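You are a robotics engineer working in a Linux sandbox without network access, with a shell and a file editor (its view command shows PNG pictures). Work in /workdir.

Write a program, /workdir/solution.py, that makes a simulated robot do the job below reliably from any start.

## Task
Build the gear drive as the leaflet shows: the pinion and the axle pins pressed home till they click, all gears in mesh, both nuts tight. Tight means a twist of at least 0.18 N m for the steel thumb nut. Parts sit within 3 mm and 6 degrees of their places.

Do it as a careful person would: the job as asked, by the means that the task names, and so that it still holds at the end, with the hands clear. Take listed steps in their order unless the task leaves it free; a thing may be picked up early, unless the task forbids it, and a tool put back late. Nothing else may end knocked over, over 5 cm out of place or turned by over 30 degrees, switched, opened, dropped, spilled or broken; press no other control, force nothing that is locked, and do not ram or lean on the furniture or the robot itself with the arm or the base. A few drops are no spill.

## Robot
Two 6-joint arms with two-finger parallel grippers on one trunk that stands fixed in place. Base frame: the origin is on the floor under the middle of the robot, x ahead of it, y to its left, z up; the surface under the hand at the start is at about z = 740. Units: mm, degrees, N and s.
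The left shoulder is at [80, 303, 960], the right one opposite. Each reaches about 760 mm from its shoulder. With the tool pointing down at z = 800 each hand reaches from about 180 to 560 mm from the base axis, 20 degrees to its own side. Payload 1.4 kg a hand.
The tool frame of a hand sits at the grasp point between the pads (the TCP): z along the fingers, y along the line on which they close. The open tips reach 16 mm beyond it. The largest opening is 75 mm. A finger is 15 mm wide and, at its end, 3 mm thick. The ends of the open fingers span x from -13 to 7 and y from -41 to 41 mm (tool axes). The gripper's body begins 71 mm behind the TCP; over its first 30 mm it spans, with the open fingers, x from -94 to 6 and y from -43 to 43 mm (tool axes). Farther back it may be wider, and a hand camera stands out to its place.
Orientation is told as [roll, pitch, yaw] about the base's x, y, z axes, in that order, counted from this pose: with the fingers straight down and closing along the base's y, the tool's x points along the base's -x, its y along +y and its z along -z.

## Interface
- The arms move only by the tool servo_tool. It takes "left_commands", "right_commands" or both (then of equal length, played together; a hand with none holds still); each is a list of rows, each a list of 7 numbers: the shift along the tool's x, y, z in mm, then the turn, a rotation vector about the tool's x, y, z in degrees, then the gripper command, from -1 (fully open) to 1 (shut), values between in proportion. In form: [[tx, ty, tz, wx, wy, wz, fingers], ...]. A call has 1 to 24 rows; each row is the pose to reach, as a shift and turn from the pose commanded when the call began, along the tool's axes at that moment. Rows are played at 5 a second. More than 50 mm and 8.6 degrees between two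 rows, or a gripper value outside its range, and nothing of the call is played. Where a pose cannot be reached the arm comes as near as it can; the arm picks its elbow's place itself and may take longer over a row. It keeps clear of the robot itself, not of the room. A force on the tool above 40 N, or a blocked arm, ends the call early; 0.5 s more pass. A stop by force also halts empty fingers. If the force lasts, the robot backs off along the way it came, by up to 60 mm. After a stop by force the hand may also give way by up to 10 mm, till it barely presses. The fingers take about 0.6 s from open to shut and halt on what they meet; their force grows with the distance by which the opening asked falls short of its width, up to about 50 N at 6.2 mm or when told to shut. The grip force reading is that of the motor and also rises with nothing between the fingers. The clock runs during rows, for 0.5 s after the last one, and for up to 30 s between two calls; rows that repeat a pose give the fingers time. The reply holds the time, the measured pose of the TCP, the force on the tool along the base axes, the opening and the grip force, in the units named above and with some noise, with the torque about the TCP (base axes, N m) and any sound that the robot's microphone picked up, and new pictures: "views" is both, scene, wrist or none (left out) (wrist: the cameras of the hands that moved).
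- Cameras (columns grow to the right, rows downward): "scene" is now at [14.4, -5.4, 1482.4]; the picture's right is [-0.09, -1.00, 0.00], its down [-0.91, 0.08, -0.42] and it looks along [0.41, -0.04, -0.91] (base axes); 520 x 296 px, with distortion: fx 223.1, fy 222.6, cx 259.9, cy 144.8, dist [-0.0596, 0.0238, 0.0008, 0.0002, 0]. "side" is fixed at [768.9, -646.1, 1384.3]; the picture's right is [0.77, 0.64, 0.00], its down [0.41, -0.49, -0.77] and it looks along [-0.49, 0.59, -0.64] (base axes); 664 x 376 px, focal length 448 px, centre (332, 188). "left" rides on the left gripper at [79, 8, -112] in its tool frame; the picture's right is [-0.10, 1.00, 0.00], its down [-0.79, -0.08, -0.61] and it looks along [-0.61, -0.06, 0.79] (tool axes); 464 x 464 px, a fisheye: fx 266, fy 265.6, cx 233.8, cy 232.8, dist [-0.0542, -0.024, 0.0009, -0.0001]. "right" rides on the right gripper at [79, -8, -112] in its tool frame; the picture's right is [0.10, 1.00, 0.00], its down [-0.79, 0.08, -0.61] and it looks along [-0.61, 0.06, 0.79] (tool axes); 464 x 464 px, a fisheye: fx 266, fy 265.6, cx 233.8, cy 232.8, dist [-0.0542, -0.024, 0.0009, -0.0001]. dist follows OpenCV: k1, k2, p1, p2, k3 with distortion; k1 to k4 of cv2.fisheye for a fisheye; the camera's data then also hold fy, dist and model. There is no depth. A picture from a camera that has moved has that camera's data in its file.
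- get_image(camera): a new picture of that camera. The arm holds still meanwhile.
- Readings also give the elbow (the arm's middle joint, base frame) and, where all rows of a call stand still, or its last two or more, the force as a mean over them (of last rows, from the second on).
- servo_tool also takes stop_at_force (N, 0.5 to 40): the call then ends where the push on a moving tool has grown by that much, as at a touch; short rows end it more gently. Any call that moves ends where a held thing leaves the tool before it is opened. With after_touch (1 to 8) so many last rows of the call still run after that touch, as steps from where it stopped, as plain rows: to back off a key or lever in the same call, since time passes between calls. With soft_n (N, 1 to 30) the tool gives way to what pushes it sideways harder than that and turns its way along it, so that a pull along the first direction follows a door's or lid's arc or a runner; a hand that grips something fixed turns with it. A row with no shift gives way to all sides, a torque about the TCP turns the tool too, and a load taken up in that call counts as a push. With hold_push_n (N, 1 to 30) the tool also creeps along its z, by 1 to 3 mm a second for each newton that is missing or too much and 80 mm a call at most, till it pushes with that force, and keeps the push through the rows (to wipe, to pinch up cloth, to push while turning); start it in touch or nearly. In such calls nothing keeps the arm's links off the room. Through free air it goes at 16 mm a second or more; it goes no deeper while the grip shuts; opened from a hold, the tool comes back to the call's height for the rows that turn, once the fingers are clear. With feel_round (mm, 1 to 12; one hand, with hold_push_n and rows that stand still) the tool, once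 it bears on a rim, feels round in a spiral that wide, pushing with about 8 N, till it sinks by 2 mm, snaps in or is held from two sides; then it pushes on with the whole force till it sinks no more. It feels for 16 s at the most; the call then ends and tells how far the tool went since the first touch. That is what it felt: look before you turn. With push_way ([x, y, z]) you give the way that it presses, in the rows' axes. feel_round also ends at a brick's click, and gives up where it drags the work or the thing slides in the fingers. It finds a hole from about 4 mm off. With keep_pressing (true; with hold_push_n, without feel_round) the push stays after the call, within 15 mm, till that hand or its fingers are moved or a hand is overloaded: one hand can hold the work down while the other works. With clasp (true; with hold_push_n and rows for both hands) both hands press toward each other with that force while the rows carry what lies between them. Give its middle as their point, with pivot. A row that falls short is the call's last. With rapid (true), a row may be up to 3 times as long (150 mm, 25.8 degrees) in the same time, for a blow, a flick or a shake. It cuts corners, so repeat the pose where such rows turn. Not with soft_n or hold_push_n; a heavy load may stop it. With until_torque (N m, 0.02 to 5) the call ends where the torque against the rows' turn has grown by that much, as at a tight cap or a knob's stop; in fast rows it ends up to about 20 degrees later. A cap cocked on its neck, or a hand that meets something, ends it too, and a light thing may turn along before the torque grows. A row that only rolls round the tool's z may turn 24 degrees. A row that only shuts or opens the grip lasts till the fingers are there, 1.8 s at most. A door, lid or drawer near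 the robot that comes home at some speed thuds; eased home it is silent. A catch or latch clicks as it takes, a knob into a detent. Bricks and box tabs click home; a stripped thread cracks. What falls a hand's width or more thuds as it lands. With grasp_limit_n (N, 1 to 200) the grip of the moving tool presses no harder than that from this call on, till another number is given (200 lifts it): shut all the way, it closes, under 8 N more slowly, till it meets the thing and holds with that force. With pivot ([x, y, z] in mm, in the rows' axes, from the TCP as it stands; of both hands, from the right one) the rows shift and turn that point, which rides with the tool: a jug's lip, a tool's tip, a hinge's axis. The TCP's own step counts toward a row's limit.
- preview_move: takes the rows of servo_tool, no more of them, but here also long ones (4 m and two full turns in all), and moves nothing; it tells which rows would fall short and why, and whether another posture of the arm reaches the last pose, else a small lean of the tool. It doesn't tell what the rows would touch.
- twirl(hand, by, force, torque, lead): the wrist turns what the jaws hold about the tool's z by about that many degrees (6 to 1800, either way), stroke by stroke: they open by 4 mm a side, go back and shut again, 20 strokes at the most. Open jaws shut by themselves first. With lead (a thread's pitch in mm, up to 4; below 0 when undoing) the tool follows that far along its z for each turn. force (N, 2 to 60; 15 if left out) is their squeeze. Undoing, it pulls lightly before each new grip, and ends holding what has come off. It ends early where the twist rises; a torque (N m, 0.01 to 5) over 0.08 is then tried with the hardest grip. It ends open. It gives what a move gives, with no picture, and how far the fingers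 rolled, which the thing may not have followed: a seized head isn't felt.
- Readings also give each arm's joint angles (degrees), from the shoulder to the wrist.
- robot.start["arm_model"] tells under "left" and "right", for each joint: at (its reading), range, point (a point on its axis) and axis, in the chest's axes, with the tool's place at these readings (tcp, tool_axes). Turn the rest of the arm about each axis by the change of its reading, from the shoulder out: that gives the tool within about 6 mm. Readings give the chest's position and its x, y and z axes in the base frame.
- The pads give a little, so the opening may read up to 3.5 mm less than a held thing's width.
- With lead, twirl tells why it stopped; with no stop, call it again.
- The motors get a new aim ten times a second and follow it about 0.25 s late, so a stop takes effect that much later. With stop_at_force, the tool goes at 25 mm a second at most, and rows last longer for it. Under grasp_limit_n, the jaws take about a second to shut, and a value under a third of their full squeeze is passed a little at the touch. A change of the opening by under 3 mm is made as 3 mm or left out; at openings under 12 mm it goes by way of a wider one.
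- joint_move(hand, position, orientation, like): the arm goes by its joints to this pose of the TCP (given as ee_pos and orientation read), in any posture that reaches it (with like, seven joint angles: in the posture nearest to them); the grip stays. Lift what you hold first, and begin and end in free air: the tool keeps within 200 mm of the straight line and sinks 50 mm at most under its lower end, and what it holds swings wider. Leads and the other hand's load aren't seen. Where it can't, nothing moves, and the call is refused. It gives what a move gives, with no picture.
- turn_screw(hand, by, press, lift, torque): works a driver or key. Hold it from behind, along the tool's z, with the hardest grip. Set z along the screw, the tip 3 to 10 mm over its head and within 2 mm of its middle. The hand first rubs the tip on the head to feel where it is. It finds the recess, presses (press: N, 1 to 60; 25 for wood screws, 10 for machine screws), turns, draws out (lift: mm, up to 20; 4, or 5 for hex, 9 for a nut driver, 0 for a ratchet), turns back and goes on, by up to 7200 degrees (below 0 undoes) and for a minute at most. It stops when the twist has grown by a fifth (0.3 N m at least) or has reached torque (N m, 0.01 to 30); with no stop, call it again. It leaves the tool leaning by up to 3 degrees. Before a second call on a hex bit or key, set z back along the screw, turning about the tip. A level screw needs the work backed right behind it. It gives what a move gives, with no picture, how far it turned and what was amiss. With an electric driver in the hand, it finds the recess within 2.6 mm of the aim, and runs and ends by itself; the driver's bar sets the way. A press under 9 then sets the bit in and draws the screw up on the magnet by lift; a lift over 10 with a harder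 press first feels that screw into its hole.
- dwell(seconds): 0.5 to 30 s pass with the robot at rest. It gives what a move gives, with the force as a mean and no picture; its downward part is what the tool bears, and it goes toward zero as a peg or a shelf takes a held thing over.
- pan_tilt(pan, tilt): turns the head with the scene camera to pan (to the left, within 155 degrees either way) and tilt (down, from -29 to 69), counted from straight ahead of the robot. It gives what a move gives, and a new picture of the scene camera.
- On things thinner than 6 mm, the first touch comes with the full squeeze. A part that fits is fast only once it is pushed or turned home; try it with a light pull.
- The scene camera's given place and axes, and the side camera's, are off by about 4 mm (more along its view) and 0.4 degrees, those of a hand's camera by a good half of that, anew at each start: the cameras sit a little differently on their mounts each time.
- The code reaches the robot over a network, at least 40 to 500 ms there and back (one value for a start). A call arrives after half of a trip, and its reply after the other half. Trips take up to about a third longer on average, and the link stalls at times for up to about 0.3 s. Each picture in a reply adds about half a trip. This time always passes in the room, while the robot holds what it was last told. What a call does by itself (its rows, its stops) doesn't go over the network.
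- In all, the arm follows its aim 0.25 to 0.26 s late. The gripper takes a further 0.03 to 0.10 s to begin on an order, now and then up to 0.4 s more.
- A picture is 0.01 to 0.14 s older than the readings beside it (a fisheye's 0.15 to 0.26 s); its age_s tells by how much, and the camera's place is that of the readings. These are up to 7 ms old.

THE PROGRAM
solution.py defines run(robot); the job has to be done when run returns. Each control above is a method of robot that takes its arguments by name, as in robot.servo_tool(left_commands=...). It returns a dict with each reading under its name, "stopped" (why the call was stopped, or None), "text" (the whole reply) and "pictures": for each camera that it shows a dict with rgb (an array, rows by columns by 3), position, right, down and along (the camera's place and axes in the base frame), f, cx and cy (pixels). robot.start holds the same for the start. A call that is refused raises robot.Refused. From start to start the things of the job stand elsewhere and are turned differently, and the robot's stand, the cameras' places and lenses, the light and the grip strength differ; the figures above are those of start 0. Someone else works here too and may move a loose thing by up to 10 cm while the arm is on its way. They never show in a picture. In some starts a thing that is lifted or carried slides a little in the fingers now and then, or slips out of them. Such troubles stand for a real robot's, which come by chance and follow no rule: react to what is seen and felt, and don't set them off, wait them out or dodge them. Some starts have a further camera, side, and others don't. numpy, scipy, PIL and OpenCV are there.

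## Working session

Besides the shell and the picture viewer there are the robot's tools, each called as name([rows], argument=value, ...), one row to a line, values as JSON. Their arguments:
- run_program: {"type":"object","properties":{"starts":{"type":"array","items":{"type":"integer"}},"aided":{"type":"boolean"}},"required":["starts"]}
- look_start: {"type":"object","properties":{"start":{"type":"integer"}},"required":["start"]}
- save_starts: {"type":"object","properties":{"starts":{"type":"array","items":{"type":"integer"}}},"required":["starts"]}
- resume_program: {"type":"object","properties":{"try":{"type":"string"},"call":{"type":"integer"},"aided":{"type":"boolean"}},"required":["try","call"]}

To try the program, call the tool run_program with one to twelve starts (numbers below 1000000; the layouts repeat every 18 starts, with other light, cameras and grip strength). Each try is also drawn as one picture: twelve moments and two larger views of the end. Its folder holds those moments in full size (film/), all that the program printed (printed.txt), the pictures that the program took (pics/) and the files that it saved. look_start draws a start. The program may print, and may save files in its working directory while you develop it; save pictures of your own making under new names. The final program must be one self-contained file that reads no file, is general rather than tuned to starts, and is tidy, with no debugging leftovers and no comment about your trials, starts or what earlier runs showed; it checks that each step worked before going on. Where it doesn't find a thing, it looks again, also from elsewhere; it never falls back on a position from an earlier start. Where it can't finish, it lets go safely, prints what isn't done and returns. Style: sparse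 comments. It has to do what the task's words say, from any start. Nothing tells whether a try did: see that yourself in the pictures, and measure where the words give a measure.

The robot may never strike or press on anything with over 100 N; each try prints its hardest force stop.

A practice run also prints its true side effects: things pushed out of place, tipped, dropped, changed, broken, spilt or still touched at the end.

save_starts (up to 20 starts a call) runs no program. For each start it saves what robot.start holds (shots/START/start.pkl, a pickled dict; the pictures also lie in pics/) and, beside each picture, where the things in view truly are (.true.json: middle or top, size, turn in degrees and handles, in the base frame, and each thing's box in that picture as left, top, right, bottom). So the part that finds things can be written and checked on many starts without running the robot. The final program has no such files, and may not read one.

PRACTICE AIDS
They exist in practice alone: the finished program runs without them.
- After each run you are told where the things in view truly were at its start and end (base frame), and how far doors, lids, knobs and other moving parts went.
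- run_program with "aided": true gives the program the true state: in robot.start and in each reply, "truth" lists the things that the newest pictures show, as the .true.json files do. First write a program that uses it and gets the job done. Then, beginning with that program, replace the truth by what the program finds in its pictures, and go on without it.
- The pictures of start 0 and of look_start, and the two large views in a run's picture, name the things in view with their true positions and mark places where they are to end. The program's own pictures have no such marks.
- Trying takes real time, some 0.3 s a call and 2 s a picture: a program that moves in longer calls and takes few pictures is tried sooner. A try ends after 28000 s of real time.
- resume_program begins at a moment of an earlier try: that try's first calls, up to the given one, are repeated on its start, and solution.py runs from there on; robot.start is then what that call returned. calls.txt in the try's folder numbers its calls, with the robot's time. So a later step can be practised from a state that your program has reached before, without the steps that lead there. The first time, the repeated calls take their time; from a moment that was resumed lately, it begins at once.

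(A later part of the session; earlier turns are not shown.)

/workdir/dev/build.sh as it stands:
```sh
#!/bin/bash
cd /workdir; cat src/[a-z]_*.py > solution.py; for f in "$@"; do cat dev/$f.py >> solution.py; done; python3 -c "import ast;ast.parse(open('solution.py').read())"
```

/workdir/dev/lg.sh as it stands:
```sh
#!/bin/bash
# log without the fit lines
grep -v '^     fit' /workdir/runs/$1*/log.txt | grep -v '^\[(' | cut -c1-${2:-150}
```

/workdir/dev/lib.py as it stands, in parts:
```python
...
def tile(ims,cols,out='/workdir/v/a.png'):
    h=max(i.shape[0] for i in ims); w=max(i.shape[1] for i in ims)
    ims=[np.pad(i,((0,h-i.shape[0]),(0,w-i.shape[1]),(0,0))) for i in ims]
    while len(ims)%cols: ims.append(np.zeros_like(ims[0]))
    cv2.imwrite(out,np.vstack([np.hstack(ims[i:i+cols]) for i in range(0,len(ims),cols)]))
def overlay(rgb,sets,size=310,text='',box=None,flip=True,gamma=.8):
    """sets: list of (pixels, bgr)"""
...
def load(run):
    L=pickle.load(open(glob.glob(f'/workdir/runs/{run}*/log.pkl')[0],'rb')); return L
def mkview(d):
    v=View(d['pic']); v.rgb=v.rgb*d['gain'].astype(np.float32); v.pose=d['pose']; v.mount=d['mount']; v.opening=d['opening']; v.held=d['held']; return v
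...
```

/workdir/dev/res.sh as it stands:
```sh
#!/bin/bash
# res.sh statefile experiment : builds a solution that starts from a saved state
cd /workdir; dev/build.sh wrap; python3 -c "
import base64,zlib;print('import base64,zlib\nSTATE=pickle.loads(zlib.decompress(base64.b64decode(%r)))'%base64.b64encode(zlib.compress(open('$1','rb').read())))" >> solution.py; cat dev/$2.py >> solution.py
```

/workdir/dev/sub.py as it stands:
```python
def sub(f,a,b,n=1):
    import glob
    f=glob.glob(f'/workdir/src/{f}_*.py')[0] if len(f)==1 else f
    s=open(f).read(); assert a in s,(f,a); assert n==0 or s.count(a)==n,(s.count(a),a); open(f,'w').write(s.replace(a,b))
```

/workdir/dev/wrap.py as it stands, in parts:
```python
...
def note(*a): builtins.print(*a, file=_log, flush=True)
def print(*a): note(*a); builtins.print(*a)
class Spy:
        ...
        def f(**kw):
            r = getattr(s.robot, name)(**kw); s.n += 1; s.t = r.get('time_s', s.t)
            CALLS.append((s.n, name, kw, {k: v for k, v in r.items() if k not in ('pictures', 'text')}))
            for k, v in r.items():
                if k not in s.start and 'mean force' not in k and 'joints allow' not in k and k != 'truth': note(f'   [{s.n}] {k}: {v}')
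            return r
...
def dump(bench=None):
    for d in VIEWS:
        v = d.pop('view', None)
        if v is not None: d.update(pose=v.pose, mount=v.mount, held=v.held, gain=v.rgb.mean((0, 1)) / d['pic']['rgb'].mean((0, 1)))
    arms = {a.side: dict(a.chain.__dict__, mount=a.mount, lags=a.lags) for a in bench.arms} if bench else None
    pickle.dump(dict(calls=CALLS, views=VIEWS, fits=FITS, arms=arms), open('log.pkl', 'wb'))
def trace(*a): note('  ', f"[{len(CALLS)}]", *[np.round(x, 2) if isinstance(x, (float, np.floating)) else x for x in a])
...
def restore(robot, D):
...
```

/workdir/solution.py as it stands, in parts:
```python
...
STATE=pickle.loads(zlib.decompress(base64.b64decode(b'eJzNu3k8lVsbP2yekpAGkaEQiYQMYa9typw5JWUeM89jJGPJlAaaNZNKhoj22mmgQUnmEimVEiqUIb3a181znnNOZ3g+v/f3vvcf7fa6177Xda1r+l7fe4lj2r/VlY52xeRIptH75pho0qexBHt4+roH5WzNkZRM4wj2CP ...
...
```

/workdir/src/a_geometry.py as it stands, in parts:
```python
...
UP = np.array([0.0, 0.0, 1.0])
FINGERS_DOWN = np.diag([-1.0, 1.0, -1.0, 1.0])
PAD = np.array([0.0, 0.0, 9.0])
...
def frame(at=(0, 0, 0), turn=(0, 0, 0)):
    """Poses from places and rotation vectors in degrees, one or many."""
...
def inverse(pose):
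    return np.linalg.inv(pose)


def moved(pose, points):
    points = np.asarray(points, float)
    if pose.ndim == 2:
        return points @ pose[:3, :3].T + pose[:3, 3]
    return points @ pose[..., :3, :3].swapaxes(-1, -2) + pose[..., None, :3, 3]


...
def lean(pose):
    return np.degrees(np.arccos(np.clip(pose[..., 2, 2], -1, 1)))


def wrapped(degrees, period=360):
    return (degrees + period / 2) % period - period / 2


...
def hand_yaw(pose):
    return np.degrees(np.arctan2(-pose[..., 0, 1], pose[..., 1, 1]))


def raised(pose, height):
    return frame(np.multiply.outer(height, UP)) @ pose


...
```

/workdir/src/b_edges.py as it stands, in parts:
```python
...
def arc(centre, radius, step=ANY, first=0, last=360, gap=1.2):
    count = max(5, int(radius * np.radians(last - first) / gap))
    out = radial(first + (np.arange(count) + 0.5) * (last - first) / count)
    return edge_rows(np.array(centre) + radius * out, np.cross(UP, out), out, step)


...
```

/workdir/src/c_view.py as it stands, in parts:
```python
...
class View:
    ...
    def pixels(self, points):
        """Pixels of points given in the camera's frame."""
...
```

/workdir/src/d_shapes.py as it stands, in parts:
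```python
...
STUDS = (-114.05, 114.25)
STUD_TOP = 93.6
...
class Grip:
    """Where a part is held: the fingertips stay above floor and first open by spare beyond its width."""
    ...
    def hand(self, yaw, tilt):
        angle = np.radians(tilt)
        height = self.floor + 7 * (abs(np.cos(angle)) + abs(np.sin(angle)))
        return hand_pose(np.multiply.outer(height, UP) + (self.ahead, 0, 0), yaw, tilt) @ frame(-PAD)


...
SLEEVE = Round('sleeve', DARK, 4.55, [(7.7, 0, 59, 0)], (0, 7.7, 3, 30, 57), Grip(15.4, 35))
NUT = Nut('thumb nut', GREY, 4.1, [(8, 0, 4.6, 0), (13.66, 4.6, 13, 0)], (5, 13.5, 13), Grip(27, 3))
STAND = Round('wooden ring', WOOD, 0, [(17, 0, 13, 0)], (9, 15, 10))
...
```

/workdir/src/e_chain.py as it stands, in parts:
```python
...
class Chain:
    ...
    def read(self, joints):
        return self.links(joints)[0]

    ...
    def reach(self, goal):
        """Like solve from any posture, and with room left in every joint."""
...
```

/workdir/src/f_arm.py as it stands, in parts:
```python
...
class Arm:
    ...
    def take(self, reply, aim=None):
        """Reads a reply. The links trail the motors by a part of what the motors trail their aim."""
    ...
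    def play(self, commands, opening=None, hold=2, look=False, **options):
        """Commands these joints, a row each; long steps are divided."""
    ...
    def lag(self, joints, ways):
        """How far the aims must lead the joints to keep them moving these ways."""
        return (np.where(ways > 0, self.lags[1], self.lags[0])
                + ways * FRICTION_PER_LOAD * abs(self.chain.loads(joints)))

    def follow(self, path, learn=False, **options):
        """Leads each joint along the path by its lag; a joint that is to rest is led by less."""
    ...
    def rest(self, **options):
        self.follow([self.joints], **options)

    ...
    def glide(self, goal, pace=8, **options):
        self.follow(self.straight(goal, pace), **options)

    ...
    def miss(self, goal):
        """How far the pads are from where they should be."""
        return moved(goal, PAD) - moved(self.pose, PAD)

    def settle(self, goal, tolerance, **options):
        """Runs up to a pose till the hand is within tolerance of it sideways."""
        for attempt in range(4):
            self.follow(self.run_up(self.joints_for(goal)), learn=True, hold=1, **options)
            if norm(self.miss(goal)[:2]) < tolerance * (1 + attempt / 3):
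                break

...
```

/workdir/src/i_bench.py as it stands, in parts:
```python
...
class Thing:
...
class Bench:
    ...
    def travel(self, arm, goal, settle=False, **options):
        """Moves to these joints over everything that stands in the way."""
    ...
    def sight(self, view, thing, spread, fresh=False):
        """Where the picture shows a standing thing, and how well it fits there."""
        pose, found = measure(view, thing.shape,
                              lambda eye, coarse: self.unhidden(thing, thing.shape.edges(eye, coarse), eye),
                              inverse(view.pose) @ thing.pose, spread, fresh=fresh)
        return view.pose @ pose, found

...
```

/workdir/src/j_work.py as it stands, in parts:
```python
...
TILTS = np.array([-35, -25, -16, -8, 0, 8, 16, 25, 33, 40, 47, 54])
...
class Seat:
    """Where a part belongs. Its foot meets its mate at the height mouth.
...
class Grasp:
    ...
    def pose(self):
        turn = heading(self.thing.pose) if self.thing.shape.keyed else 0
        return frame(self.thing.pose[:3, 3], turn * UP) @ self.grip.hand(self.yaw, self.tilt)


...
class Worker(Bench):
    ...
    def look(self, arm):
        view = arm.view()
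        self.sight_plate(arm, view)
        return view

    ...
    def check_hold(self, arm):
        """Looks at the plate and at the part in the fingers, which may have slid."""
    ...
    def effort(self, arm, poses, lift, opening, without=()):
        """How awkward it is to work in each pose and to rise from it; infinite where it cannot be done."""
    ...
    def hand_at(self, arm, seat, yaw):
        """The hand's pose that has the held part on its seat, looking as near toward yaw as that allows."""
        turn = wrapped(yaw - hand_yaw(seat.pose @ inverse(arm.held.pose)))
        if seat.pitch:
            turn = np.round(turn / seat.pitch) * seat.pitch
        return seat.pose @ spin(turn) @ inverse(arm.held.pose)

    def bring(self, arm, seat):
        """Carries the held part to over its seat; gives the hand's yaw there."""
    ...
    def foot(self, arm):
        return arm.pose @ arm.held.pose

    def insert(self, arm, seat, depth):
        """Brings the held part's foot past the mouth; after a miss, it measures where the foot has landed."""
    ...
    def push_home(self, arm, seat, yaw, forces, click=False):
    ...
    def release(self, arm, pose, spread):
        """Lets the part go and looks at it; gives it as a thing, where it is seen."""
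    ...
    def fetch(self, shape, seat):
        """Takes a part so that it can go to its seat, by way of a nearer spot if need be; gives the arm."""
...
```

resume_program(try="015_start9", call=321)

```text
start 9: the program ran to its end; ended at 995 s after 27 calls; force stops 0; side effects: none; picture: runs/018_start9/film.png
truly, at the start (base frame, mm): red gear motor middle [271.0, -174.0, 767.0], turned -21.0 degrees; yellow spacer middle [523.0, 192.0, 755.0], turned 40.0 degrees; yellow gear middle [522.0, 107.0, 765.0], turned 69.0 degrees; orange spacer middle [312.0, 51.0, 759.0], turned -32.0 degrees; orange gear middle [361.0, 253.0, 761.0], turned -101.0 degrees; blue spacer middle [352.0, 391.0, 763.0], turned -141.0 degrees; blue gear middle [420.0, 392.0, 757.0], turned -125.0 degrees; black sleeve middle [506.0, 302.0, 779.0], turned 95.0 degrees; black sleeve middle [418.0, 291.0, 779.0], turned -66.0 degrees; bridge bar middle [270.0, 40.0, 764.0], turned -90.0 degrees; white pinion middle [528.0, -284.0, 758.0], turned -111.0 degrees; axle pin middle [390.0, -160.0, 783.0], turned -90.0 degrees; axle pin middle [390.0, -210.0, 783.0], turned -90.0 degrees; axle pin middle [390.0, -260.0, 783.0], turned -90.0 degrees; steel thumb nut middle [334.0, -258.0, 755.0], turned -60.0 degrees; steel thumb nut middle [475.0, -13.0, 755.0], turned -151.0 degrees
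truly, at the end (base frame, mm): red gear motor middle [389.0, -21.0, 779.0], turned -91.0 degrees; yellow gear middle [390.0, 40.0, 803.0], turned -22.0 degrees; orange gear middle [389.0, 77.0, 807.0], turned -75.0 degrees; blue gear middle [389.0, 114.0, 811.0], turned -165.0 degrees; black sleeve middle [389.0, 154.0, 791.0], turned -125.0 degrees; black sleeve middle [389.0, -74.0, 791.0], turned 69.0 degrees; bridge bar middle [389.0, 41.0, 823.0], turned -90.0 degrees; white pinion middle [390.0, 4.0, 796.0], turned -52.0 degrees; axle pin middle [390.0, 77.0, 795.0], turned -76.0 degrees; axle pin middle [390.0, 41.0, 795.0], turned -96.0 degrees; axle pin middle [390.0, 114.0, 795.0], turned 130.0 degrees; steel thumb nut middle [446.0, -66.0, 762.0], turned -73.0 degrees; steel thumb nut middle [475.0, -13.0, 755.0], turned -151.0 degrees; long plywood base middle [390.0, 40.0, 796.0], turned -90.0 degrees; gear drive board middle [390.0, 40.0, 751.0], turned -90.0 degrees; gear drive leaflet middle [729.0, 80.0, 873.0], turned -86.0 degrees
```

```bash
cd /workdir && dev/lg.sh 018 420
```

```text
   [0] plan thumb nut 10.65 right 90 0
   [16] down 12 [112.44  -0.31  93.57] [-0.75  0.72  5.91] [ 40.42  35.4   84.69  55.99  87.85 -51.71] 180.0
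   [17] down 8 [113.02   0.03  93.51] [-1.13  0.17  8.39] [ 40.32  35.48  84.62  56.11  87.89 -51.78] 180.0
   [18] down 4 [112.9   -0.11  93.26] [-1.91  1.02 11.13] [ 40.41  35.32  84.98  55.76  88.03 -51.73] 180.0
   [20] fingers rolled: 160.0
   [20] strokes: 2
time_s: 986.6
left_ee_pos: [241.0, 427.5, 1011.9]
left_orientation: [0.2, -7.6, 35.1]
left_ft_force: [-0.1, -0.2, -0.1]
left_mean force: [-0.14, 0.28, -0.17]
left_torque: [-0.02, 0.01, 0.01]
left_opening: 34.6
left_grasp_force: 0.1
left_joint angles: [-35.0, -8.0, 0.0, 103.9, 76.5, 90.2, 0.1]
left_elbow: [45.9, 290.2, 1221.0]
right_ee_pos: [387.9, -59.3, 861.1]
right_orientation: [-1.7, -3.0, 115.
   [20] after [112.09   1.26 103.33] -156.87 0.99 0.0 [-0.04  0.05  0.25]
   [21] taken: 
   [21] nut [114.26  -0.03  93.56] 0.21
   [22] fingers rolled: 0.0
   [22] strokes: 0
time_s: 989.1
left_ee_pos: [241.0, 427.5, 1011.9]
left_orientation: [0.2, -7.6, 35.1]
left_ft_force: [0.7, 0.6, 0.2]
left_mean force: [-0.06, 0.01, -0.13]
left_torque: [0.03, 0.0, 0.01]
left_opening: 34.6
left_grasp_force: 0.1
left_joint angles: [-35.0, -8.0, 0.0, 103.9, 76.5, 90.2, 0.1]
left_elbow: [45.9, 290.2, 1221.0]
right_ee_pos: [387.9, -59.3, 861.1]
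right_orientation: [-1.7, -3.0, 115.3]
ri
   [22] after [112.4    1.33 103.18] -156.95 1.02 0.0 [0.3  0.14 0.34]
   [23] taken: 
   [23] nut [114.28  -0.04  93.46] 0.25
   [24] fingers rolled: 0.0
   [24] strokes: 0
time_s: 991.7
left_ee_pos: [241.0, 427.5, 1011.9]
left_orientation: [0.2, -7.6, 35.1]
left_ft_force: [0.0, -0.1, 0.2]
left_mean force: [-0.09, -0.02, -0.09]
left_torque: [0.02, -0.03, -0.03]
left_opening: 34.6
left_grasp_force: 0.0
left_joint angles: [-35.0, -8.0, 0.0, 103.9, 76.5, 90.2, 0.1]
left_elbow: [45.9, 290.2, 1221.0]
right_ee_pos: [387.8, -59.3, 861.0]
right_orientation: [-1.7, -3.0, 115.
   [24] after [112.49   1.24 103.03] -156.98 1.03 0.0 [0.05 0.03 0.22]
   [25] taken: 
   [25] nut [114.29  -0.05  93.43] 0.21
   [26] fingers rolled: 0.0
   [26] strokes: 0
time_s: 994.2
left_ee_pos: [241.2, 427.7, 1011.9]
left_orientation: [0.2, -7.6, 35.1]
left_ft_force: [0.0, 0.4, 0.8]
left_mean force: [0.06, 0.11, 0.05]
left_torque: [0.0, -0.01, 0.01]
left_opening: 34.6
left_grasp_force: 0.1
left_joint angles: [-35.0, -8.0, 0.0, 103.9, 76.5, 90.2, 0.1]
left_elbow: [45.9, 290.2, 1221.0]
right_ee_pos: [387.8, -59.3, 860.9]
right_orientation: [-1.7, -3.0, 115.3]
rig
   [26] after [112.51   1.24 102.87] -156.99 1.04 0.0 [0.11 0.11 0.27]
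   [27] taken: 
   [27] nut [114.29  -0.06  93.37] 0.17
```

```bash
cd /workdir && cat > dev/n2.py <<'E'
def run(robot):
    robot = Spy(robot); b = restore(robot, STATE)
    try:
        seat = Seat(frame((STUDS[1], 0, 76.6)), STUD_TOP)
        arm = b.fetch(NUT, seat)
        yaw = b.bring(arm, seat); b.check_hold(arm)
        arm.settle(raised(b.hand_at(arm, seat, yaw), 22), 0.6); b.check_hold(arm)
        for dx, dy in ((0,0),(1,0),(2,0),(-1,0),(0,1),(0,-1),(1,1),(1,-1),(0,0),(.5,0)):
            goal = frame((dx, dy, 0)) @ b.hand_at(arm, seat, yaw)
            arm.settle(raised(goal, 21), 0.5); a = b.foot(arm)[:3, 3] - (STUDS[1], 0, STUD_TOP); out = [a]
            for d in (15.5, 10):
                arm.glide(raised(goal, d), 1.0); out += [b.foot(arm)[:3, 3] - (STUDS[1], 0, STUD_TOP), arm.force]
            trace(dx, dy, *out)
            arm.glide(raised(arm.pose, 8), 3, hold=0)
        b.check_hold(arm)
    except Trouble as e: print(e); note(traceback.format_exc())
    finally: dump(b)
E
dev/res.sh runs/015_start9/state.pkl n2
```

```text
(no output)
```

resume_program(try="015_start9", call=321)

```text
start 9: the program ran to its end; ended at 1078 s after 68 calls; force stops 0; side effects: rd nut0 is still touched; picture: runs/019_start9/film.png
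truly, at the start (base frame, mm): red gear motor middle [271.0, -174.0, 767.0], turned -21.0 degrees; yellow spacer middle [523.0, 192.0, 755.0], turned 40.0 degrees; yellow gear middle [522.0, 107.0, 765.0], turned 69.0 degrees; orange spacer middle [312.0, 51.0, 759.0], turned -32.0 degrees; orange gear middle [361.0, 253.0, 761.0], turned -101.0 degrees; blue spacer middle [352.0, 391.0, 763.0], turned -141.0 degrees; blue gear middle [420.0, 392.0, 757.0], turned -125.0 degrees; black sleeve middle [506.0, 302.0, 779.0], turned 95.0 degrees; black sleeve middle [418.0, 291.0, 779.0], turned -66.0 degrees; bridge bar middle [270.0, 40.0, 764.0], turned -90.0 degrees; white pinion middle [528.0, -284.0, 758.0], turned -111.0 degrees; axle pin middle [390.0, -160.0, 783.0], turned -90.0 degrees; axle pin middle [390.0, -210.0, 783.0], turned -90.0 degrees; axle pin middle [390.0, -260.0, 783.0], turned -90.0 degrees; steel thumb nut middle [334.0, -258.0, 755.0], turned -60.0 degrees; steel thumb nut middle [475.0, -13.0, 755.0], turned -151.0 degrees
truly, at the end (base frame, mm): red gear motor middle [389.0, -22.0, 779.0], turned -91.0 degrees; yellow gear middle [390.0, 40.0, 803.0], turned -22.0 degrees; orange gear middle [389.0, 77.0, 807.0], turned -75.0 degrees; blue gear middle [389.0, 113.0, 811.0], turned -165.0 degrees; black sleeve middle [389.0, 153.0, 791.0], turned -125.0 degrees; black sleeve middle [390.0, -74.0, 791.0], turned 70.0 degrees; bridge bar middle [390.0, 40.0, 823.0], turned -90.0 degrees; white pinion middle [390.0, 4.0, 796.0], turned -52.0 degrees; axle pin middle [390.0, 77.0, 795.0], turned -76.0 degrees; axle pin middle [390.0, 40.0, 795.0], turned -96.0 degrees; axle pin middle [390.0, 113.0, 795.0], turned 130.0 degrees;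 steel thumb nut middle [388.0, -75.0, 853.0], turned 26.0 degrees; steel thumb nut middle [475.0, -13.0, 755.0], turned -151.0 degrees; long plywood base middle [390.0, 40.0, 796.0], turned -90.0 degrees; gear drive board middle [390.0, 40.0, 751.0], turned -90.0 degrees; gear drive leaflet middle [729.0, 80.0, 873.0], turned -86.0 degrees
```

```bash
cd /workdir && dev/lg.sh 019 200; grep -c . runs/019*/log.txt; grep measure runs/019*/log.txt | tail -7 | cut -c1-140; python3 - <<'E'
import sys; sys.argv=['x']
exec(open('/workdir/dev/lib.py').read())
ims=[]
L=load('018'); 
for n in (2,3,4,7):
    F=[f for f in L['fits'] if f['n']==n and f['who']=='measure']; f=F[0]; d=L['views'][n]; rgb=d['pic']['rgb']*d['gain']; v=mkview(d)
    st=v.pixels(moved(inverse(v.pose),arc((STUDS[1],0,STUD_TOP),2.8)[:,:3])); c=f['px'].mean(0)
    ims.append(overlay(rgb,[(f['px'][f['hits']],(0,255,0)),(f['px'][~f['hits']],(0,0,255)),(st,(255,0,0))],size=310,box=(*c,55),text=f"v{n} {f['hits'].sum()}/{len(f['hits'])}"))
tile(ims,4)
E
```

```text
   [0] plan thumb nut 10.65 right 90 0
   [18] 0 0 [0.04 0.04 4.55] [-0.46  0.8  -0.69] [ 0.14 -0.22  0.89] [ 0.52  0.05 -6.3 ] [-0.31 -0.09  0.41]
   [23] 1 0 [ 1.54 -0.12  3.69] [ 0.45  0.88 -0.93] [-0.55  0.11 -0.13] [ 0.48  0.49 -7.2 ] [-0.21  0.22  0.39]
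   [29] 2 0 [1.32 0.49 6.32] [ 2.01  0.09 -4.88] [ 0.35 -0.61  0.05] [ 1.58  0.3  -7.08] [-0.93  0.3  -0.15]
   [36] -1 0 [-1.06  0.83  5.52] [-1.88  0.38 -0.28] [-0.17 -0.07  3.26] [-1.13  0.58 -0.48] [-0.58  0.24  5.91]
   [41] 0 1 [0.63 1.04 5.13] [-0.19  2.36 -0.04] [-0.02 -0.05  0.47] [ 0.1   2.3  -0.32] [-1.1   0.39  6.74]
   [45] 0 -1 [ 0.35 -1.44  2.23] [ 0.01  0.78 -0.27] [-0.96  0.45  1.35] [-0.23  0.54 -0.35] [-1.41  0.28  7.08]
   [50] 1 1 [1.   1.15 4.25] [ 1.15  0.61 -1.8 ] [ 0.02 -0.29  0.32] [ 1.6   0.69 -5.82] [-0.16  0.02  0.44]
   [54] 1 -1 [ 0.9  -0.75  5.18] [ 1.66 -0.67 -2.88] [0.26 0.57 0.7 ] [ 1.69 -0.85 -9.  ] [ 0.19 -0.96  1.83]
   [61] 0 0 [ 1.38 -0.88  3.18] [-0.3  -0.1  -0.18] [ 0.04 -0.38  2.7 ] [-0.2  -0.22 -0.34] [-0.4  -0.09  6.19]
   [66] 0.5 0 [0.76 0.14 4.08] [ 0.14  1.   -0.06] [-0.15  0.17  0.96] [ 0.26  0.97 -0.12] [-0.83  0.12  6.58]
26
     fit v2 measure  63/80 [ 0.08 -0.07 -0.02  0.02  0.01  0.  ] sd [0.35 0.17 0.46 0.39 0.29 3.  ]
     fit v3 measure  66/80 [-0.16 -0.   -0.06 -0.   -0.22  0.  ] sd [0.41 0.16 0.57 0.3  0.55 1.5 ]
     fit v3 measure  55/80 [ 1.02  0.07 -0.77 -0.01  2.82  0.01] sd [1.51 0.24 1.99 0.39 1.72 2.  ]
     fit v4 measure  71/80 [-0.14  0.07 -0.05  0.01 -0.21  0.  ] sd [0.41 0.14 0.57 0.3  0.55 1.5 ]
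     fit v4 measure  57/78 [ 0.86  0.19 -0.53 -0.    2.69  0.  ] sd [1.53 0.21 2.03 0.39 1.69 2.  ]
     fit v5 measure  67/78 [-0.09 -0.2   0.28  0.01 -0.23  0.  ] sd [0.41 0.16 0.57 0.3  0.55 1.5 ]
     fit v5 measure  55/78 [ 1.39 -0.05 -0.76 -0.    2.52  0.  ] sd [1.5  0.22 1.97 0.39 1.73 2.  ]
```

View /workdir/v/a.png

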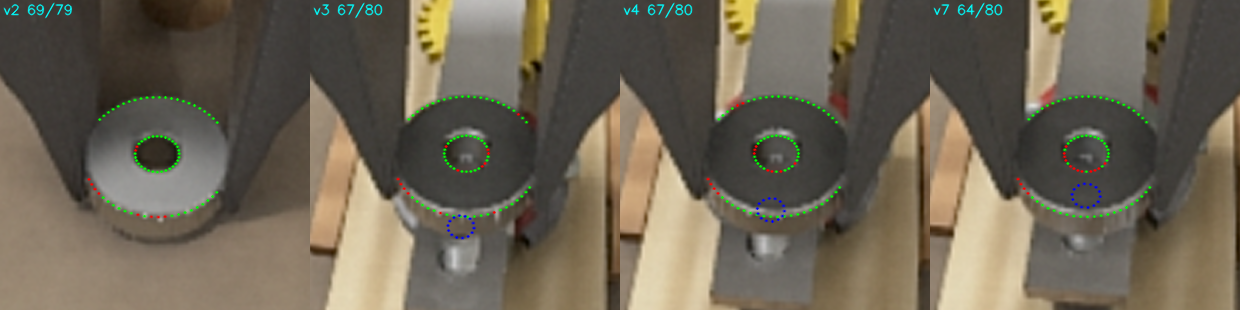

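```bash
cd /workdir && python3 - <<'E'
exec(open('dev/sub.py').read())
sub('d',"(13.66, 4.6, 13, 0)], (5, 13.5, 13)","(13.66, 4.6, 11.5, 0)], (5, 13.5, 12)")
E
cat > dev/n1.py <<'E'
def run(robot):
    robot = Spy(robot); b = restore(robot, STATE)
    try:
        seat = Seat(frame((STUDS[1], 0, 76.6)), STUD_TOP)
        arm = b.fetch(NUT, seat)
        yaw = b.insert(arm, seat, 4)
        for d in (4, 0, -4):
            arm.glide(raised(b.hand_at(arm, seat, yaw), d), 1.4, look=True); b.check_hold(arm)
            trace('down', d, b.foot(arm)[:3, 3], arm.force, arm.joints, yaw)
        nut = Thing(NUT, frame((STUDS[1], 0, b.foot(arm)[2, 3])), True)
        arm.rest(); arm.held = None
        for k in range(7):
            r = robot.twirl(hand=arm.side, by=360, lead=1.25, torque=0.25); arm.take(r)
            trace('after', moved(arm.pose, PAD), hand_yaw(arm.pose), lean(arm.pose @ FINGERS_DOWN), arm.opening, arm.force, r['stopped'], r['time_s'])
            arm.reply = robot.get_image(camera=arm.side)
            seen, found = b.sight(b.look(arm), nut, (0.3, 0.3, 3, 0.2, 0.2, 1)); trace('nut', seen[:3, 3], found.share)
            nut.pose[2, 3] = seen[2, 3]
            if r['stopped']: note(r['text'][:300]); break
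    except Trouble as e: print(e); note(traceback.format_exc())
    finally: dump(b)
E
dev/res.sh runs/015_start9/state.pkl n1
```

```text
(no output)
```

resume_program(try="015_start9", call=321)

```text
start 9: the program ran to its end; ended at 1205 s after 36 calls; force stops 0; side effects: none; picture: runs/020_start9/film.png
truly, at the start (base frame, mm): red gear motor middle [271.0, -174.0, 767.0], turned -21.0 degrees; yellow spacer middle [523.0, 192.0, 755.0], turned 40.0 degrees; yellow gear middle [522.0, 107.0, 765.0], turned 69.0 degrees; orange spacer middle [312.0, 51.0, 759.0], turned -32.0 degrees; orange gear middle [361.0, 253.0, 761.0], turned -101.0 degrees; blue spacer middle [352.0, 391.0, 763.0], turned -141.0 degrees; blue gear middle [420.0, 392.0, 757.0], turned -125.0 degrees; black sleeve middle [506.0, 302.0, 779.0], turned 95.0 degrees; black sleeve middle [418.0, 291.0, 779.0], turned -66.0 degrees; bridge bar middle [270.0, 40.0, 764.0], turned -90.0 degrees; white pinion middle [528.0, -284.0, 758.0], turned -111.0 degrees; axle pin middle [390.0, -160.0, 783.0], turned -90.0 degrees; axle pin middle [390.0, -210.0, 783.0], turned -90.0 degrees; axle pin middle [390.0, -260.0, 783.0], turned -90.0 degrees; steel thumb nut middle [334.0, -258.0, 755.0], turned -60.0 degrees; steel thumb nut middle [475.0, -13.0, 755.0], turned -151.0 degrees
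truly, at the end (base frame, mm): red gear motor middle [390.0, -21.0, 779.0], turned -91.0 degrees; yellow gear middle [391.0, 41.0, 803.0], turned -23.0 degrees; orange gear middle [391.0, 77.0, 807.0], turned -74.0 degrees; blue gear middle [390.0, 114.0, 811.0], turned -165.0 degrees; black sleeve middle [390.0, 154.0, 791.0], turned -125.0 degrees; black sleeve middle [390.0, -74.0, 790.0], turned 69.0 degrees; bridge bar middle [391.0, 41.0, 823.0], turned -90.0 degrees; white pinion middle [390.0, 5.0, 796.0], turned -52.0 degrees; axle pin middle [390.0, 77.0, 795.0], turned -76.0 degrees; axle pin middle [390.0, 41.0, 795.0], turned -96.0 degrees; axle pin middle [390.0, 114.0, 795.0], turned 130.0 degrees; steel thumb nut middle [390.0, -74.0, 832.0], turned 12.0 degrees; steel thumb nut middle [475.0, -13.0, 755.0], turned -151.0 degrees; long plywood base middle [390.0, 40.0, 796.0], turned -90.0 degrees; gear drive board middle [390.0, 40.0, 751.0], turned -90.0 degrees; gear drive leaflet middle [729.0, 80.0, 873.0], turned -86.0 degrees
```

```bash
cd /workdir && dev/lg.sh 020 220 | grep -v taken
```

```text
   [0] plan thumb nut 10.65 right 90 0
   [18] insert 0 [-0.34 -0.18 -7.96] 0.37 [-0.43  0.51  3.49]
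   [19] down 4 [113.64  -0.09  84.91] [-1.87  0.81  6.43] [ 39.09  35.05  87.04  53.39  85.62 -52.73] 180.0
   [20] down 0 [113.94   0.06  85.19] [-1.99  0.76  7.53] [ 39.13  34.76  87.56  52.82  85.62 -52.87] 180.0
   [21] down -4 [114.09  -0.02  85.02] [ 1.95 -2.72  6.37] [ 39.57  35.53  86.58  53.69  86.66 -52.14] 180.0
   [23] fingers rolled: 360.0
   [23] strokes: 4
   [23] after [105.43   1.35  95.55] -171.1 0.87 40.6 [ 1.21 -1.08 -0.67] None 1000.1
   [24] nut [114.36  -0.23  85.85] 0.87
   [25] fingers rolled: 360.0
   [25] strokes: 4
   [25] after [106.31  -0.5   94.2 ] -163.29 0.97 39.7 [ 1.05 -0.86 -0.65] None 1031.8
   [26] nut [114.42  -0.32  85.52] 0.69
   [27] fingers rolled: 360.0
   [27] strokes: 4
   [27] after [107.09  -0.43  91.78] -155.59 0.99 39.8 [ 1.18 -0.89 -1.38] None 1064.1
   [28] nut [114.36  -0.02  83.1 ] 0.85
   [29] fingers rolled: 360.0
   [29] strokes: 3
   [29] after [110.61   3.65  91.6 ] 28.0 0.82 39.7 [0.17 1.21 0.57] None 1085.7
   [30] nut [114.05   0.16  78.41] 0.56
   [31] fingers rolled: 360.0
   [31] strokes: 5
   [31] after [118.12   2.29  89.52] 15.21 2.38 40.2 [-0.26  0.68  0.7 ] None 1126.0
   [32] nut [114.24   0.12  79.14] 0.69
   [33] fingers rolled: 360.0
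   [33] strokes: 6
   [33] after [110.67   1.01  91.06] -171.17 1.76 39.5 [ 1.13 -1.24 -1.2 ] None 1175.6
   [34] nut [114.27  -0.1   79.58] 0.39
   [35] fingers rolled: 75.0
   [35] strokes: 4
   [35] after [114.55  11.97  88.23] 94.55 2.91 41.1 [ 0.01 -0.57  0.02] the twist at the wrist rose to the torque asked for 1204.5
   [36] nut [114.22  -0.01  78.04] 0.77
time_s: 1204.5
left_ee_pos: [242.0, 428.2, 1011.8]
left_orientation: [0.3, -7.8, 35.1]
left_ft_force: [-0.8, 0.1, 0.1]
left_mean force: [0.0, 0.0, 0.01]
left_torque: [0.04, 0.01, 0.01]
left_opening: 34.6
left_grasp_force: 0.1
left_joint angles: [-34.9, -7.9, 0.0, 103.8, 76.3, 90.3, 0.2]
left_elbow: 
```

```bash
cd /workdir && cat > dev/n3.py <<'E'
def sweep(self, nut):
    best = (-np.inf,)
    yaws = np.arange(0, 360, 6)
    grip = NUT.grips[0]
    for arm in self.arms:
        for tilt in TILTS[2:9]:
            costs = self.effort(arm, frame(nut.pose[:3, 3]) @ grip.hand(yaws, tilt + 0 * yaws), 15, grip.width + 12, [nut])
            for count in range(5, 27, 3):
                means = np.mean([np.roll(costs, k) for k in range(count)], 0)
                score = 30 * np.log(count) - means.min() - abs(tilt)
                if score > best[0]:
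                    best = (score, arm, tilt, yaws[means.argmin()] - 6 * np.arange(count))
    return best
def run(robot):
    robot = Spy(robot); b = restore(robot, STATE)
    try:
        seat = Seat(frame((STUDS[1], 0, 85)), STUD_TOP)
        arm = b.fetch(NUT, seat)
        yaw = b.insert(arm, seat, 4)
        b.push_home(arm, seat, yaw, (3,))
        nut, _ = b.release(arm, seat.pose, (0.3, 0.3, 1, 0.2, 0.2, 1))
        nut.pose = seat.pose.copy()
        score, arm, tilt, yaws = sweep(b, nut); trace(score, arm.side, tilt, yaws[0], yaws[-1])
        grip = Grip(27, 4, 12)
        def path(yaws, drop):
            poses = frame(nut.pose[:3, 3] - np.outer(drop, UP)) @ grip.hand(yaws, tilt + 0 * yaws)
            return poses, arm.chain.reach(poses)[0]
        def twist_(): return arm.torque[2] + np.cross(arm.pose[:3, 3] - nut.pose[:3, 3], arm.force)[2] / 1000
        poses, q = path(yaws, 0 * yaws)
        b.travel(arm, arm.chain.reach(raised(poses[0], 15))[0], opening=39, settle=True, look=True); b.look(arm)
        arm.glide(poses[0], 2); turned = 0
        for k in range(24):
            drop = (yaws[0] - yaws) / 360 * 1.25
            poses, q = path(yaws, drop + 1.5 * (drop > 0))
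            m0 = arm.miss(poses[0])
            arm.rest(opening=0, hold=4, grasp_limit_n=12); o = arm.opening; t0 = twist_()
            arm.follow(q[1:], hold=3)
            turned += yaws[0] - yaws[-1]
            trace(k, turned, 'grip miss', m0, o, t0, 'end', arm.miss(poses[-1]), arm.force, arm.torque, twist_(), 'lag', (arm.aim - arm.motors)[5], arm.reply['right_grasp_force'])
            tw = twist_()
            nut.pose[2, 3] = max(76.6, nut.pose[2, 3] - drop[-1])
            arm.rest(hold=1); arm.rest(opening=39, hold=3)
            poses, q = path(yaws, 0 * yaws)
            arm.follow(q[-2::-1], look=True)
            seen, found = b.sight(b.look(arm), nut, (0.3, 0.3, 2, 0.2, 0.2, 1)); trace('   nut', nut.pose[2, 3], seen[:3, 3], found.share, 'back', twist_())
            if turned > 2700: break
        arm.settle(poses[0], 1.5)
        arm.rest(opening=0, hold=4, grasp_limit_n=200)
        ys = yaws[0] - np.r_[1:16:1., 16:60:4]; poses, q = path(ys, 0 * ys)
        for y, j in zip(ys, q):
            arm.play([j + arm.lag(j, np.sign(q[1] - q[0])) * (0, 0, 0, 0, 0, 1)], hold=2)
            trace('tight', yaws[0] - y, wrapped(yaws[0] - hand_yaw(arm.pose)), arm.force, twist_(), 'lag', (arm.aim - arm.motors)[5], arm.heard)
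    except Trouble as e: print(e); note(traceback.format_exc())
    finally: dump(b)
E
dev/res.sh runs/015_start9/state.pkl n3
```

```text
(no output)
```

resume_program(try="015_start9", call=321)

```text
start 9: the program ran to its end; ended at 1284 s after 139 calls; force stops 0; side effects: rd nut0 is still touched; picture: runs/021_start9/film.png
truly, at the start (base frame, mm): red gear motor middle [271.0, -174.0, 767.0], turned -21.0 degrees; yellow spacer middle [523.0, 192.0, 755.0], turned 40.0 degrees; yellow gear middle [522.0, 107.0, 765.0], turned 69.0 degrees; orange spacer middle [312.0, 51.0, 759.0], turned -32.0 degrees; orange gear middle [361.0, 253.0, 761.0], turned -101.0 degrees; blue spacer middle [352.0, 391.0, 763.0], turned -141.0 degrees; blue gear middle [420.0, 392.0, 757.0], turned -125.0 degrees; black sleeve middle [506.0, 302.0, 779.0], turned 95.0 degrees; black sleeve middle [418.0, 291.0, 779.0], turned -66.0 degrees; bridge bar middle [270.0, 40.0, 764.0], turned -90.0 degrees; white pinion middle [528.0, -284.0, 758.0], turned -111.0 degrees; axle pin middle [390.0, -160.0, 783.0], turned -90.0 degrees; axle pin middle [390.0, -210.0, 783.0], turned -90.0 degrees; axle pin middle [390.0, -260.0, 783.0], turned -90.0 degrees; steel thumb nut middle [334.0, -258.0, 755.0], turned -60.0 degrees; steel thumb nut middle [475.0, -13.0, 755.0], turned -151.0 degrees
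truly, at the end (base frame, mm): red gear motor middle [390.0, -22.0, 779.0], turned -91.0 degrees; yellow gear middle [390.0, 40.0, 803.0], turned -22.0 degrees; orange gear middle [390.0, 77.0, 807.0], turned -75.0 degrees; blue gear middle [390.0, 113.0, 811.0], turned -165.0 degrees; black sleeve middle [390.0, 153.0, 791.0], turned -125.0 degrees; black sleeve middle [390.0, -74.0, 790.0], turned 69.0 degrees; bridge bar middle [390.0, 40.0, 823.0], turned -90.0 degrees; white pinion middle [390.0, 3.0, 796.0], turned -52.0 degrees; axle pin middle [390.0, 77.0, 795.0], turned -76.0 degrees; axle pin middle [390.0, 40.0, 795.0], turned -96.0 degrees; axle pin middle [390.0, 113.0, 795.0], turned 130.0 degrees; steel thumb nut middle [391.0, -74.0, 833.0], turned -65.0 degrees; steel thumb nut middle [475.0, -13.0, 755.0], turned -151.0 degrees; long plywood base middle [390.0, 40.0, 796.0], turned -90.0 degrees; gear drive board middle [390.0, 40.0, 751.0], turned -90.0 degrees; gear drive leaflet middle [729.0, 80.0, 873.0], turned -86.0 degrees
the right arm was stopped: stopped in row 7 (right hand): the held thing left the tool; the commanded pose is now the measured one
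```

```bash
cd /workdir && dev/lg.sh 021 190 | grep -v taken
```

```text
   [0] plan thumb nut 7.09 right 90 0
   [16] insert 0 [-0.32  0.55 -9.02] 0.23 [1.38 0.28 2.11]
   [17] home 3 [ 0.08  0.78 -0.01] 0.22 [-0.26  1.47  0.35] 
   [17] home [ 0.08  0.78 -0.01] 0.22 [-0.26  1.47  0.35] 
   [20] released [0.23 0.1  0.7 ] -0.08 0.77
   [20] 92.23 right 0 198 48
   [26] 0 150 grip miss [ 1.59  0.3  -0.56] 26.7 -0.01 end [-1.26 -1.84 -2.31] [-0.51  0.93 -0.19] [0.02 0.06 0.04] 0.04 lag 1.06 8.7
   [30]    nut 84.48 [114.33   0.01  84.8 ] 0.75 back -0.03
   [33] 1 300 grip miss [ 1.12 -0.04 -0.96] 26.1 -0.01 end [-1.25 -1.92 -2.8 ] [-0.42  1.39  0.56] [0.   0.02 0.05] 0.05 lag 1.13 11.8
   [37]    nut 83.96 [114.23   0.01  84.63] 0.61 back -0.02
   [40] 2 450 grip miss [ 0.89  0.37 -1.39] 25.8 -0.04 end [-1.46 -0.99 -2.82] [0.23 1.55 0.62] [0.04 0.07 0.06] 0.06 lag 1.14 9.4
   [44]    nut 83.44 [114.39  -0.17  83.93] 0.73 back -0.02
   [47] 3 600 grip miss [ 0.32 -0.41 -0.56] 26.2 -0.05 end [-0.73 -0.53 -1.98] [-0.2   1.31  0.31] [0.1  0.05 0.06] 0.06 lag 0.81 10.1
   [51]    nut 82.92 [114.35  -0.12  83.24] 0.7 back -0.03
   [54] 4 750 grip miss [ 1.42  0.19 -0.81] 26.1 -0.05 end [-1.57 -1.38 -2.26] [-0.41  1.65  0.3 ] [0.01 0.03 0.08] 0.08 lag 0.87 9.5
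   [58]    nut 82.4 [114.31  -0.12  83.38] 0.52 back -0.02
   [61] 5 900 grip miss [ 0.1  -0.43 -1.11] 26.2 -0.01 end [-1.23 -1.22 -2.72] [ 0.05  1.5  -0.03] [0.06 0.06 0.05] 0.05 lag 1.2 10.3
   [65]    nut 81.88 [114.36  -0.15  82.79] 0.65 back 0.02
   [68] 6 1050 grip miss [ 0.4  -0.2  -0.74] 26.2 0.01 end [-1.31 -1.52 -2.45] [0.19 1.85 0.43] [0.02 0.09 0.07] 0.07 lag 0.92 9.2
   [72]    nut 81.35 [114.37  -0.1   82.14] 0.77 back -0.03
   [75] 7 1200 grip miss [ 0.35 -0.71 -0.26] 26.2 -0.01 end [-1.05 -0.17 -1.22] [-1.06  1.57 -0.35] [0.04 0.07 0.01] 0.01 lag 0.9 11.0
   [79]    nut 80.83 [114.29  -0.08  81.91] 0.63 back -0.0
   [82] 8 1350 grip miss [ 0.7  -0.55 -0.77] 26.2 -0.04 end [-1.35 -1.53 -2.24] [-0.34  1.46 -0.19] [0.09 0.12 0.1 ] 0.1 lag 1.15 10.0
   [86]    nut 80.31 [114.34  -0.04  80.48] 0.73 back -0.02
   [89] 9 1500 grip miss [ 1.48 -0.21 -1.16] 26.2 -0.06 end [-1.68 -2.19 -2.52] [-0.5   1.2   0.77] [0.04 0.08 0.06] 0.06 lag 1.17 9.5
   [93]    nut 79.79 [114.29  -0.05  80.49] 0.58 back -0.03
   [96] 10 1650 grip miss [ 0.86  0.5  -1.54] 26.4 -0.05 end [-1.66 -1.56 -2.86] [-0.39  1.18  0.47] [-0.1  -0.08  0.05] 0.05 lag 1.04 9.1
   [100]    nut 79.27 [114.3   -0.12  80.27] 0.55 back -0.02
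   [103] 11 1800 grip miss [-0.03 -0.88 -1.39] 26.4 -0.04 end [-1.27 -1.58 -2.67] [-0.68  1.56  0.5 ] [0.04 0.07 0.04] 0.04 lag 1.24 9.9
   [107]    nut 78.75 [114.21   0.    79.5 ] 0.44 back -0.04
   [110] 12 1950 grip miss [-0.19 -0.08 -0.64] 26.2 -0.03 end [-0.94 -0.91 -2.23] [-0.88  1.09  0.28] [0.08 0.03 0.01] 0.01 lag 1.28 10.3
   [114]    nut 78.23 [114.28   0.08  78.71] 0.72 back -0.05
   [117] 13 2100 grip miss [-0.08  0.34 -1.56] 26.2 -0.02 end [-0.18 -0.29 -2.4 ] [-0.54  1.1   0.66] [0.09 0.09 0.1 ] 0.1 lag 1.15 10.3
   [121]    nut 77.71 [114.21   0.06  78.68] 0.55 back -0.01
   [124] 14 2250 grip miss [-0.01 -0.29 -1.34] 26.2 -0.08 end [-0.61 -0.53 -2.65] [-1.06  1.52  0.41] [-0.01 -0.04  0.17] 0.17 lag 1.72 13.1
   [128]    nut 77.19 [114.23  -0.13  78.41] 0.58 back -0.03
   [131] 15 2400 grip miss [-0.18 -1.09 -0.92] 26.4 0.0 end [-1.49 -1.35 -2.25] [-0.36  1.44  0.32] [-0.01  0.01  0.14] 0.14 lag 1.83 12.7
   [135]    nut 76.67 [114.3   -0.02  77.7 ] 0.68 back -0.03
   [138] stopped in row 7 (right hand): the held thing left the tool; the commanded pose is now the measured one
the right arm was stopped: stopped in row 7 (right hand): the held thing left the tool; the commanded pose is now the measured one
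Traceback (most recent call last):
  File "solution.py", line 1707, in run
    arm.follow(q[1:], hold=3)
    ~~~~~~~~~~^^^^^^^^^^^^^^^
  File "solution.py", line 802, in follow
    self.play(commands, **options)
    ~~~~~~~~~^^^^^^^^^^^^^^^^^^^^^
  File "solution.py", line 785, in play
    raise Trouble(f'the {self.side} arm was stopped: {why}')
<run_path>.Trouble: the right arm was stopped: stopped in row 7 (right hand): the held thing left the tool; the commanded pose is now the measured one
```

```bash
cd /workdir && python3 - <<'E'
exec(open('dev/sub.py').read())
sub('dev/n3.py',"grasp_limit_n=12","grasp_limit_n=22")
sub('dev/n3.py',"if turned > 2700: break","if turned > 2700 or tw > 0.17: break")
sub('dev/n3.py',"grip = Grip(27, 4, 12)","grip = Grip(27, 3, 12)")
sub('dev/n3.py',"np.r_[1:16:1., 16:60:4]","np.r_[1:9:1., 10:50:4]")
E
dev/res.sh runs/015_start9/state.pkl n3
```

```text
(no output)
```

resume_program(try="015_start9", call=321)

```text
start 9: the program ran to its end; ended at 1282 s after 147 calls; force stops 0; side effects: rd nut0 is still touched; picture: runs/022_start9/film.png
truly, at the start (base frame, mm): red gear motor middle [271.0, -174.0, 767.0], turned -21.0 degrees; yellow spacer middle [523.0, 192.0, 755.0], turned 40.0 degrees; yellow gear middle [522.0, 107.0, 765.0], turned 69.0 degrees; orange spacer middle [312.0, 51.0, 759.0], turned -32.0 degrees; orange gear middle [361.0, 253.0, 761.0], turned -101.0 degrees; blue spacer middle [352.0, 391.0, 763.0], turned -141.0 degrees; blue gear middle [420.0, 392.0, 757.0], turned -125.0 degrees; black sleeve middle [506.0, 302.0, 779.0], turned 95.0 degrees; black sleeve middle [418.0, 291.0, 779.0], turned -66.0 degrees; bridge bar middle [270.0, 40.0, 764.0], turned -90.0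 degrees; white pinion middle [528.0, -284.0, 758.0], turned -111.0 degrees; axle pin middle [390.0, -160.0, 783.0], turned -90.0 degrees; axle pin middle [390.0, -210.0, 783.0], turned -90.0 degrees; axle pin middle [390.0, -260.0, 783.0], turned -90.0 degrees; steel thumb nut middle [334.0, -258.0, 755.0], turned -60.0 degrees; steel thumb nut middle [475.0, -13.0, 755.0], turned -151.0 degrees
truly, at the end (base frame, mm): red gear motor middle [389.0, -22.0, 779.0], turned -92.0 degrees; yellow gear middle [390.0, 40.0, 803.0], turned -23.0 degrees; orange gear middle [390.0, 77.0, 807.0], turned -75.0 degrees; blue gear middle [390.0, 114.0, 811.0], turned -165.0 degrees; black sleeve middle [391.0, 154.0, 791.0], turned -126.0 degrees; black sleeve middle [389.0, -74.0, 791.0], turned 69.0 degrees; bridge bar middle [390.0, 41.0, 823.0], turned -91.0 degrees; white pinion middle [390.0, 4.0, 797.0], turned -52.0 degrees; axle pin middle [390.0, 77.0, 795.0], turned -76.0 degrees; axle pin middle [390.0, 40.0, 795.0], turned -97.0 degrees; axle pin middle [390.0, 113.0, 795.0], turned 130.0 degrees; steel thumb nut middle [389.0, -74.0, 833.0], turned -89.0 degrees; steel thumb nut middle [475.0, -13.0, 755.0], turned -151.0 degrees; long plywood base middle [390.0, 40.0, 796.0], turned -90.0 degrees; gear drive board middle [390.0, 40.0, 751.0], turned -90.0 degrees; gear drive leaflet middle [729.0, 80.0, 873.0], turned -86.0 degrees
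```

```bash
cd /workdir && dev/lg.sh 022 170 | grep -v ' nut ' | tail -32
```

```text
   [32] 1 300 grip miss [1.36 1.3  0.26] 25.8 -0.0 end [-1.85 -1.26 -1.19] [-0.59  1.71  0.62] [0.01 0.02 0.05] 0.05 lag 1.11 18.7
   [39] 2 450 grip miss [ 0.94 -0.26 -0.57] 25.8 -0.05 end [-0.93 -0.47 -1.81] [-1.15  1.61  0.44] [0.   0.07 0.02] 0.02 lag 0.82 19.8
   [46] 3 600 grip miss [1.19 1.33 0.55] 25.9 -0.02 end [-1.58 -0.96 -0.64] [-0.47  0.97 -0.02] [0.11 0.13 0.05] 0.05 lag 1.23 19.9
   [53] 4 750 grip miss [ 0.19  1.51 -0.33] 25.9 0.01 end [-2.11 -1.57 -1.84] [-0.63  2.    0.01] [0.08 0.1  0.02] 0.03 lag 1.18 20.3
   [60] 5 900 grip miss [0.66 0.55 0.22] 26.1 -0.0 end [-1.74 -1.8  -1.25] [-0.92  1.59  0.79] [0.05 0.13 0.01] 0.01 lag 1.35 19.2
   [67] 6 1050 grip miss [-0.65 -0.33 -0.55] 26.1 -0.02 end [ 0.35  1.05 -2.06] [-0.68  1.73  0.31] [0.03 0.03 0.07] 0.07 lag 1.05 18.0
   [74] 7 1200 grip miss [-0.36  1.17  0.02] 26.1 -0.02 end [-1.61 -1.07 -1.46] [0.11 1.2  0.31] [0.11 0.1  0.03] 0.03 lag 1.16 20.6
   [81] 8 1350 grip miss [ 0.34 -1.13 -1.47] 26.2 -0.02 end [ 0.56  0.8  -2.62] [-0.8   1.12 -0.01] [ 0.02 -0.    0.02] 0.02 lag 0.95 20.8
   [88] 9 1500 grip miss [-0.39 -0.12 -0.39] 26.1 0.01 end [ 0.76  0.41 -1.64] [-0.84  1.71  0.14] [ 0.   -0.    0.04] 0.04 lag 0.86 17.8
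   [95] 10 1650 grip miss [-0.96 -1.08 -0.64] 26.1 0.01 end [ 1.11  1.32 -1.96] [-0.26  0.71  0.17] [0.13 0.14 0.04] 0.04 lag 1.46 20.0
   [102] 11 1800 grip miss [-1.44 -0.15  0.07] 26.1 -0.04 end [ 1.04  0.98 -1.2 ] [-1.01  0.91  0.09] [0.16 0.13 0.04] 0.04 lag 1.26 20.4
   [109] 12 1950 grip miss [-0.34 -0.87 -0.96] 25.9 -0.06 end [ 0.37  0.24 -2.22] [-0.27  1.66  0.66] [0.01 0.02 0.07] 0.07 lag 1.16 18.2
   [116] 13 2100 grip miss [-1.  -1.5 -1.2] 25.9 -0.06 end [ 1.49  1.25 -2.49] [-0.51  1.17  0.77] [0.11 0.13 0.04] 0.04 lag 1.41 19.9
   [123] 14 2250 grip miss [-0.56 -1.42 -1.44] 25.9 -0.04 end [ 1.04  1.18 -2.75] [-0.9   2.06  0.45] [0.04 0.02 0.33] 0.33 lag 2.76 21.5
   [130] tight 1.0 -0.36 [ 0.07 -0.   -0.28] 0.2 lag 1.83 
   [131] tight 2.0 -0.21 [-0.24 -0.01 -1.94] 0.31 lag 2.49 
   [132] tight 3.0 0.28 [ 0.53 -0.58 -1.82] 0.41 lag 2.83 
   [133] tight 4.0 0.68 [ 1.93 -0.44 -3.19] 0.41 lag 3.29 
   [134] tight 5.0 1.44 [ 2.06 -0.25 -3.05] 0.41 lag 3.46 
   [135] tight 6.0 2.44 [ 2.66 -1.02 -3.24] 0.41 lag 3.48 
   [136] tight 7.0 3.53 [ 2.68 -1.27 -3.24] 0.45 lag 3.36 
   [137] tight 8.0 4.06 [ 1.8  -0.21 -3.32] 0.45 lag 3.73 
   [138] tight 10.0 5.59 [ 2.14 -0.16 -3.54] 0.54 lag 4.09 
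   [139] tight 14.0 9.22 [ 2.82 -0.68 -3.16] 0.59 lag 4.33 
   [140] tight 18.0 12.63 [ 2.   -0.7  -3.59] 0.65 lag 4.8 
   [141] tight 22.0 16.16 [ 2.59 -1.03 -2.95] 0.71 lag 5.13 
   [142] tight 26.0 19.45 [ 2.39 -1.4  -3.3 ] 0.76 lag 5.67 
   [143] tight 30.0 25.2 [ 2.22 -1.08 -3.14] 0.6 lag 4.25 
   [144] tight 34.0 29.43 [ 1.91 -0.88 -3.26] 0.55 lag 4.03 
   [145] tight 38.0 33.9 [ 1.7  -0.91 -4.1 ] 0.42 lag 3.61 
   [146] tight 42.0 38.95 [ 1.22 -1.42 -3.43] 0.29 lag 2.86 
   [147] tight 46.0 44.11 [ 1.97 -1.   -3.35] 0.2 lag 1.91 
```

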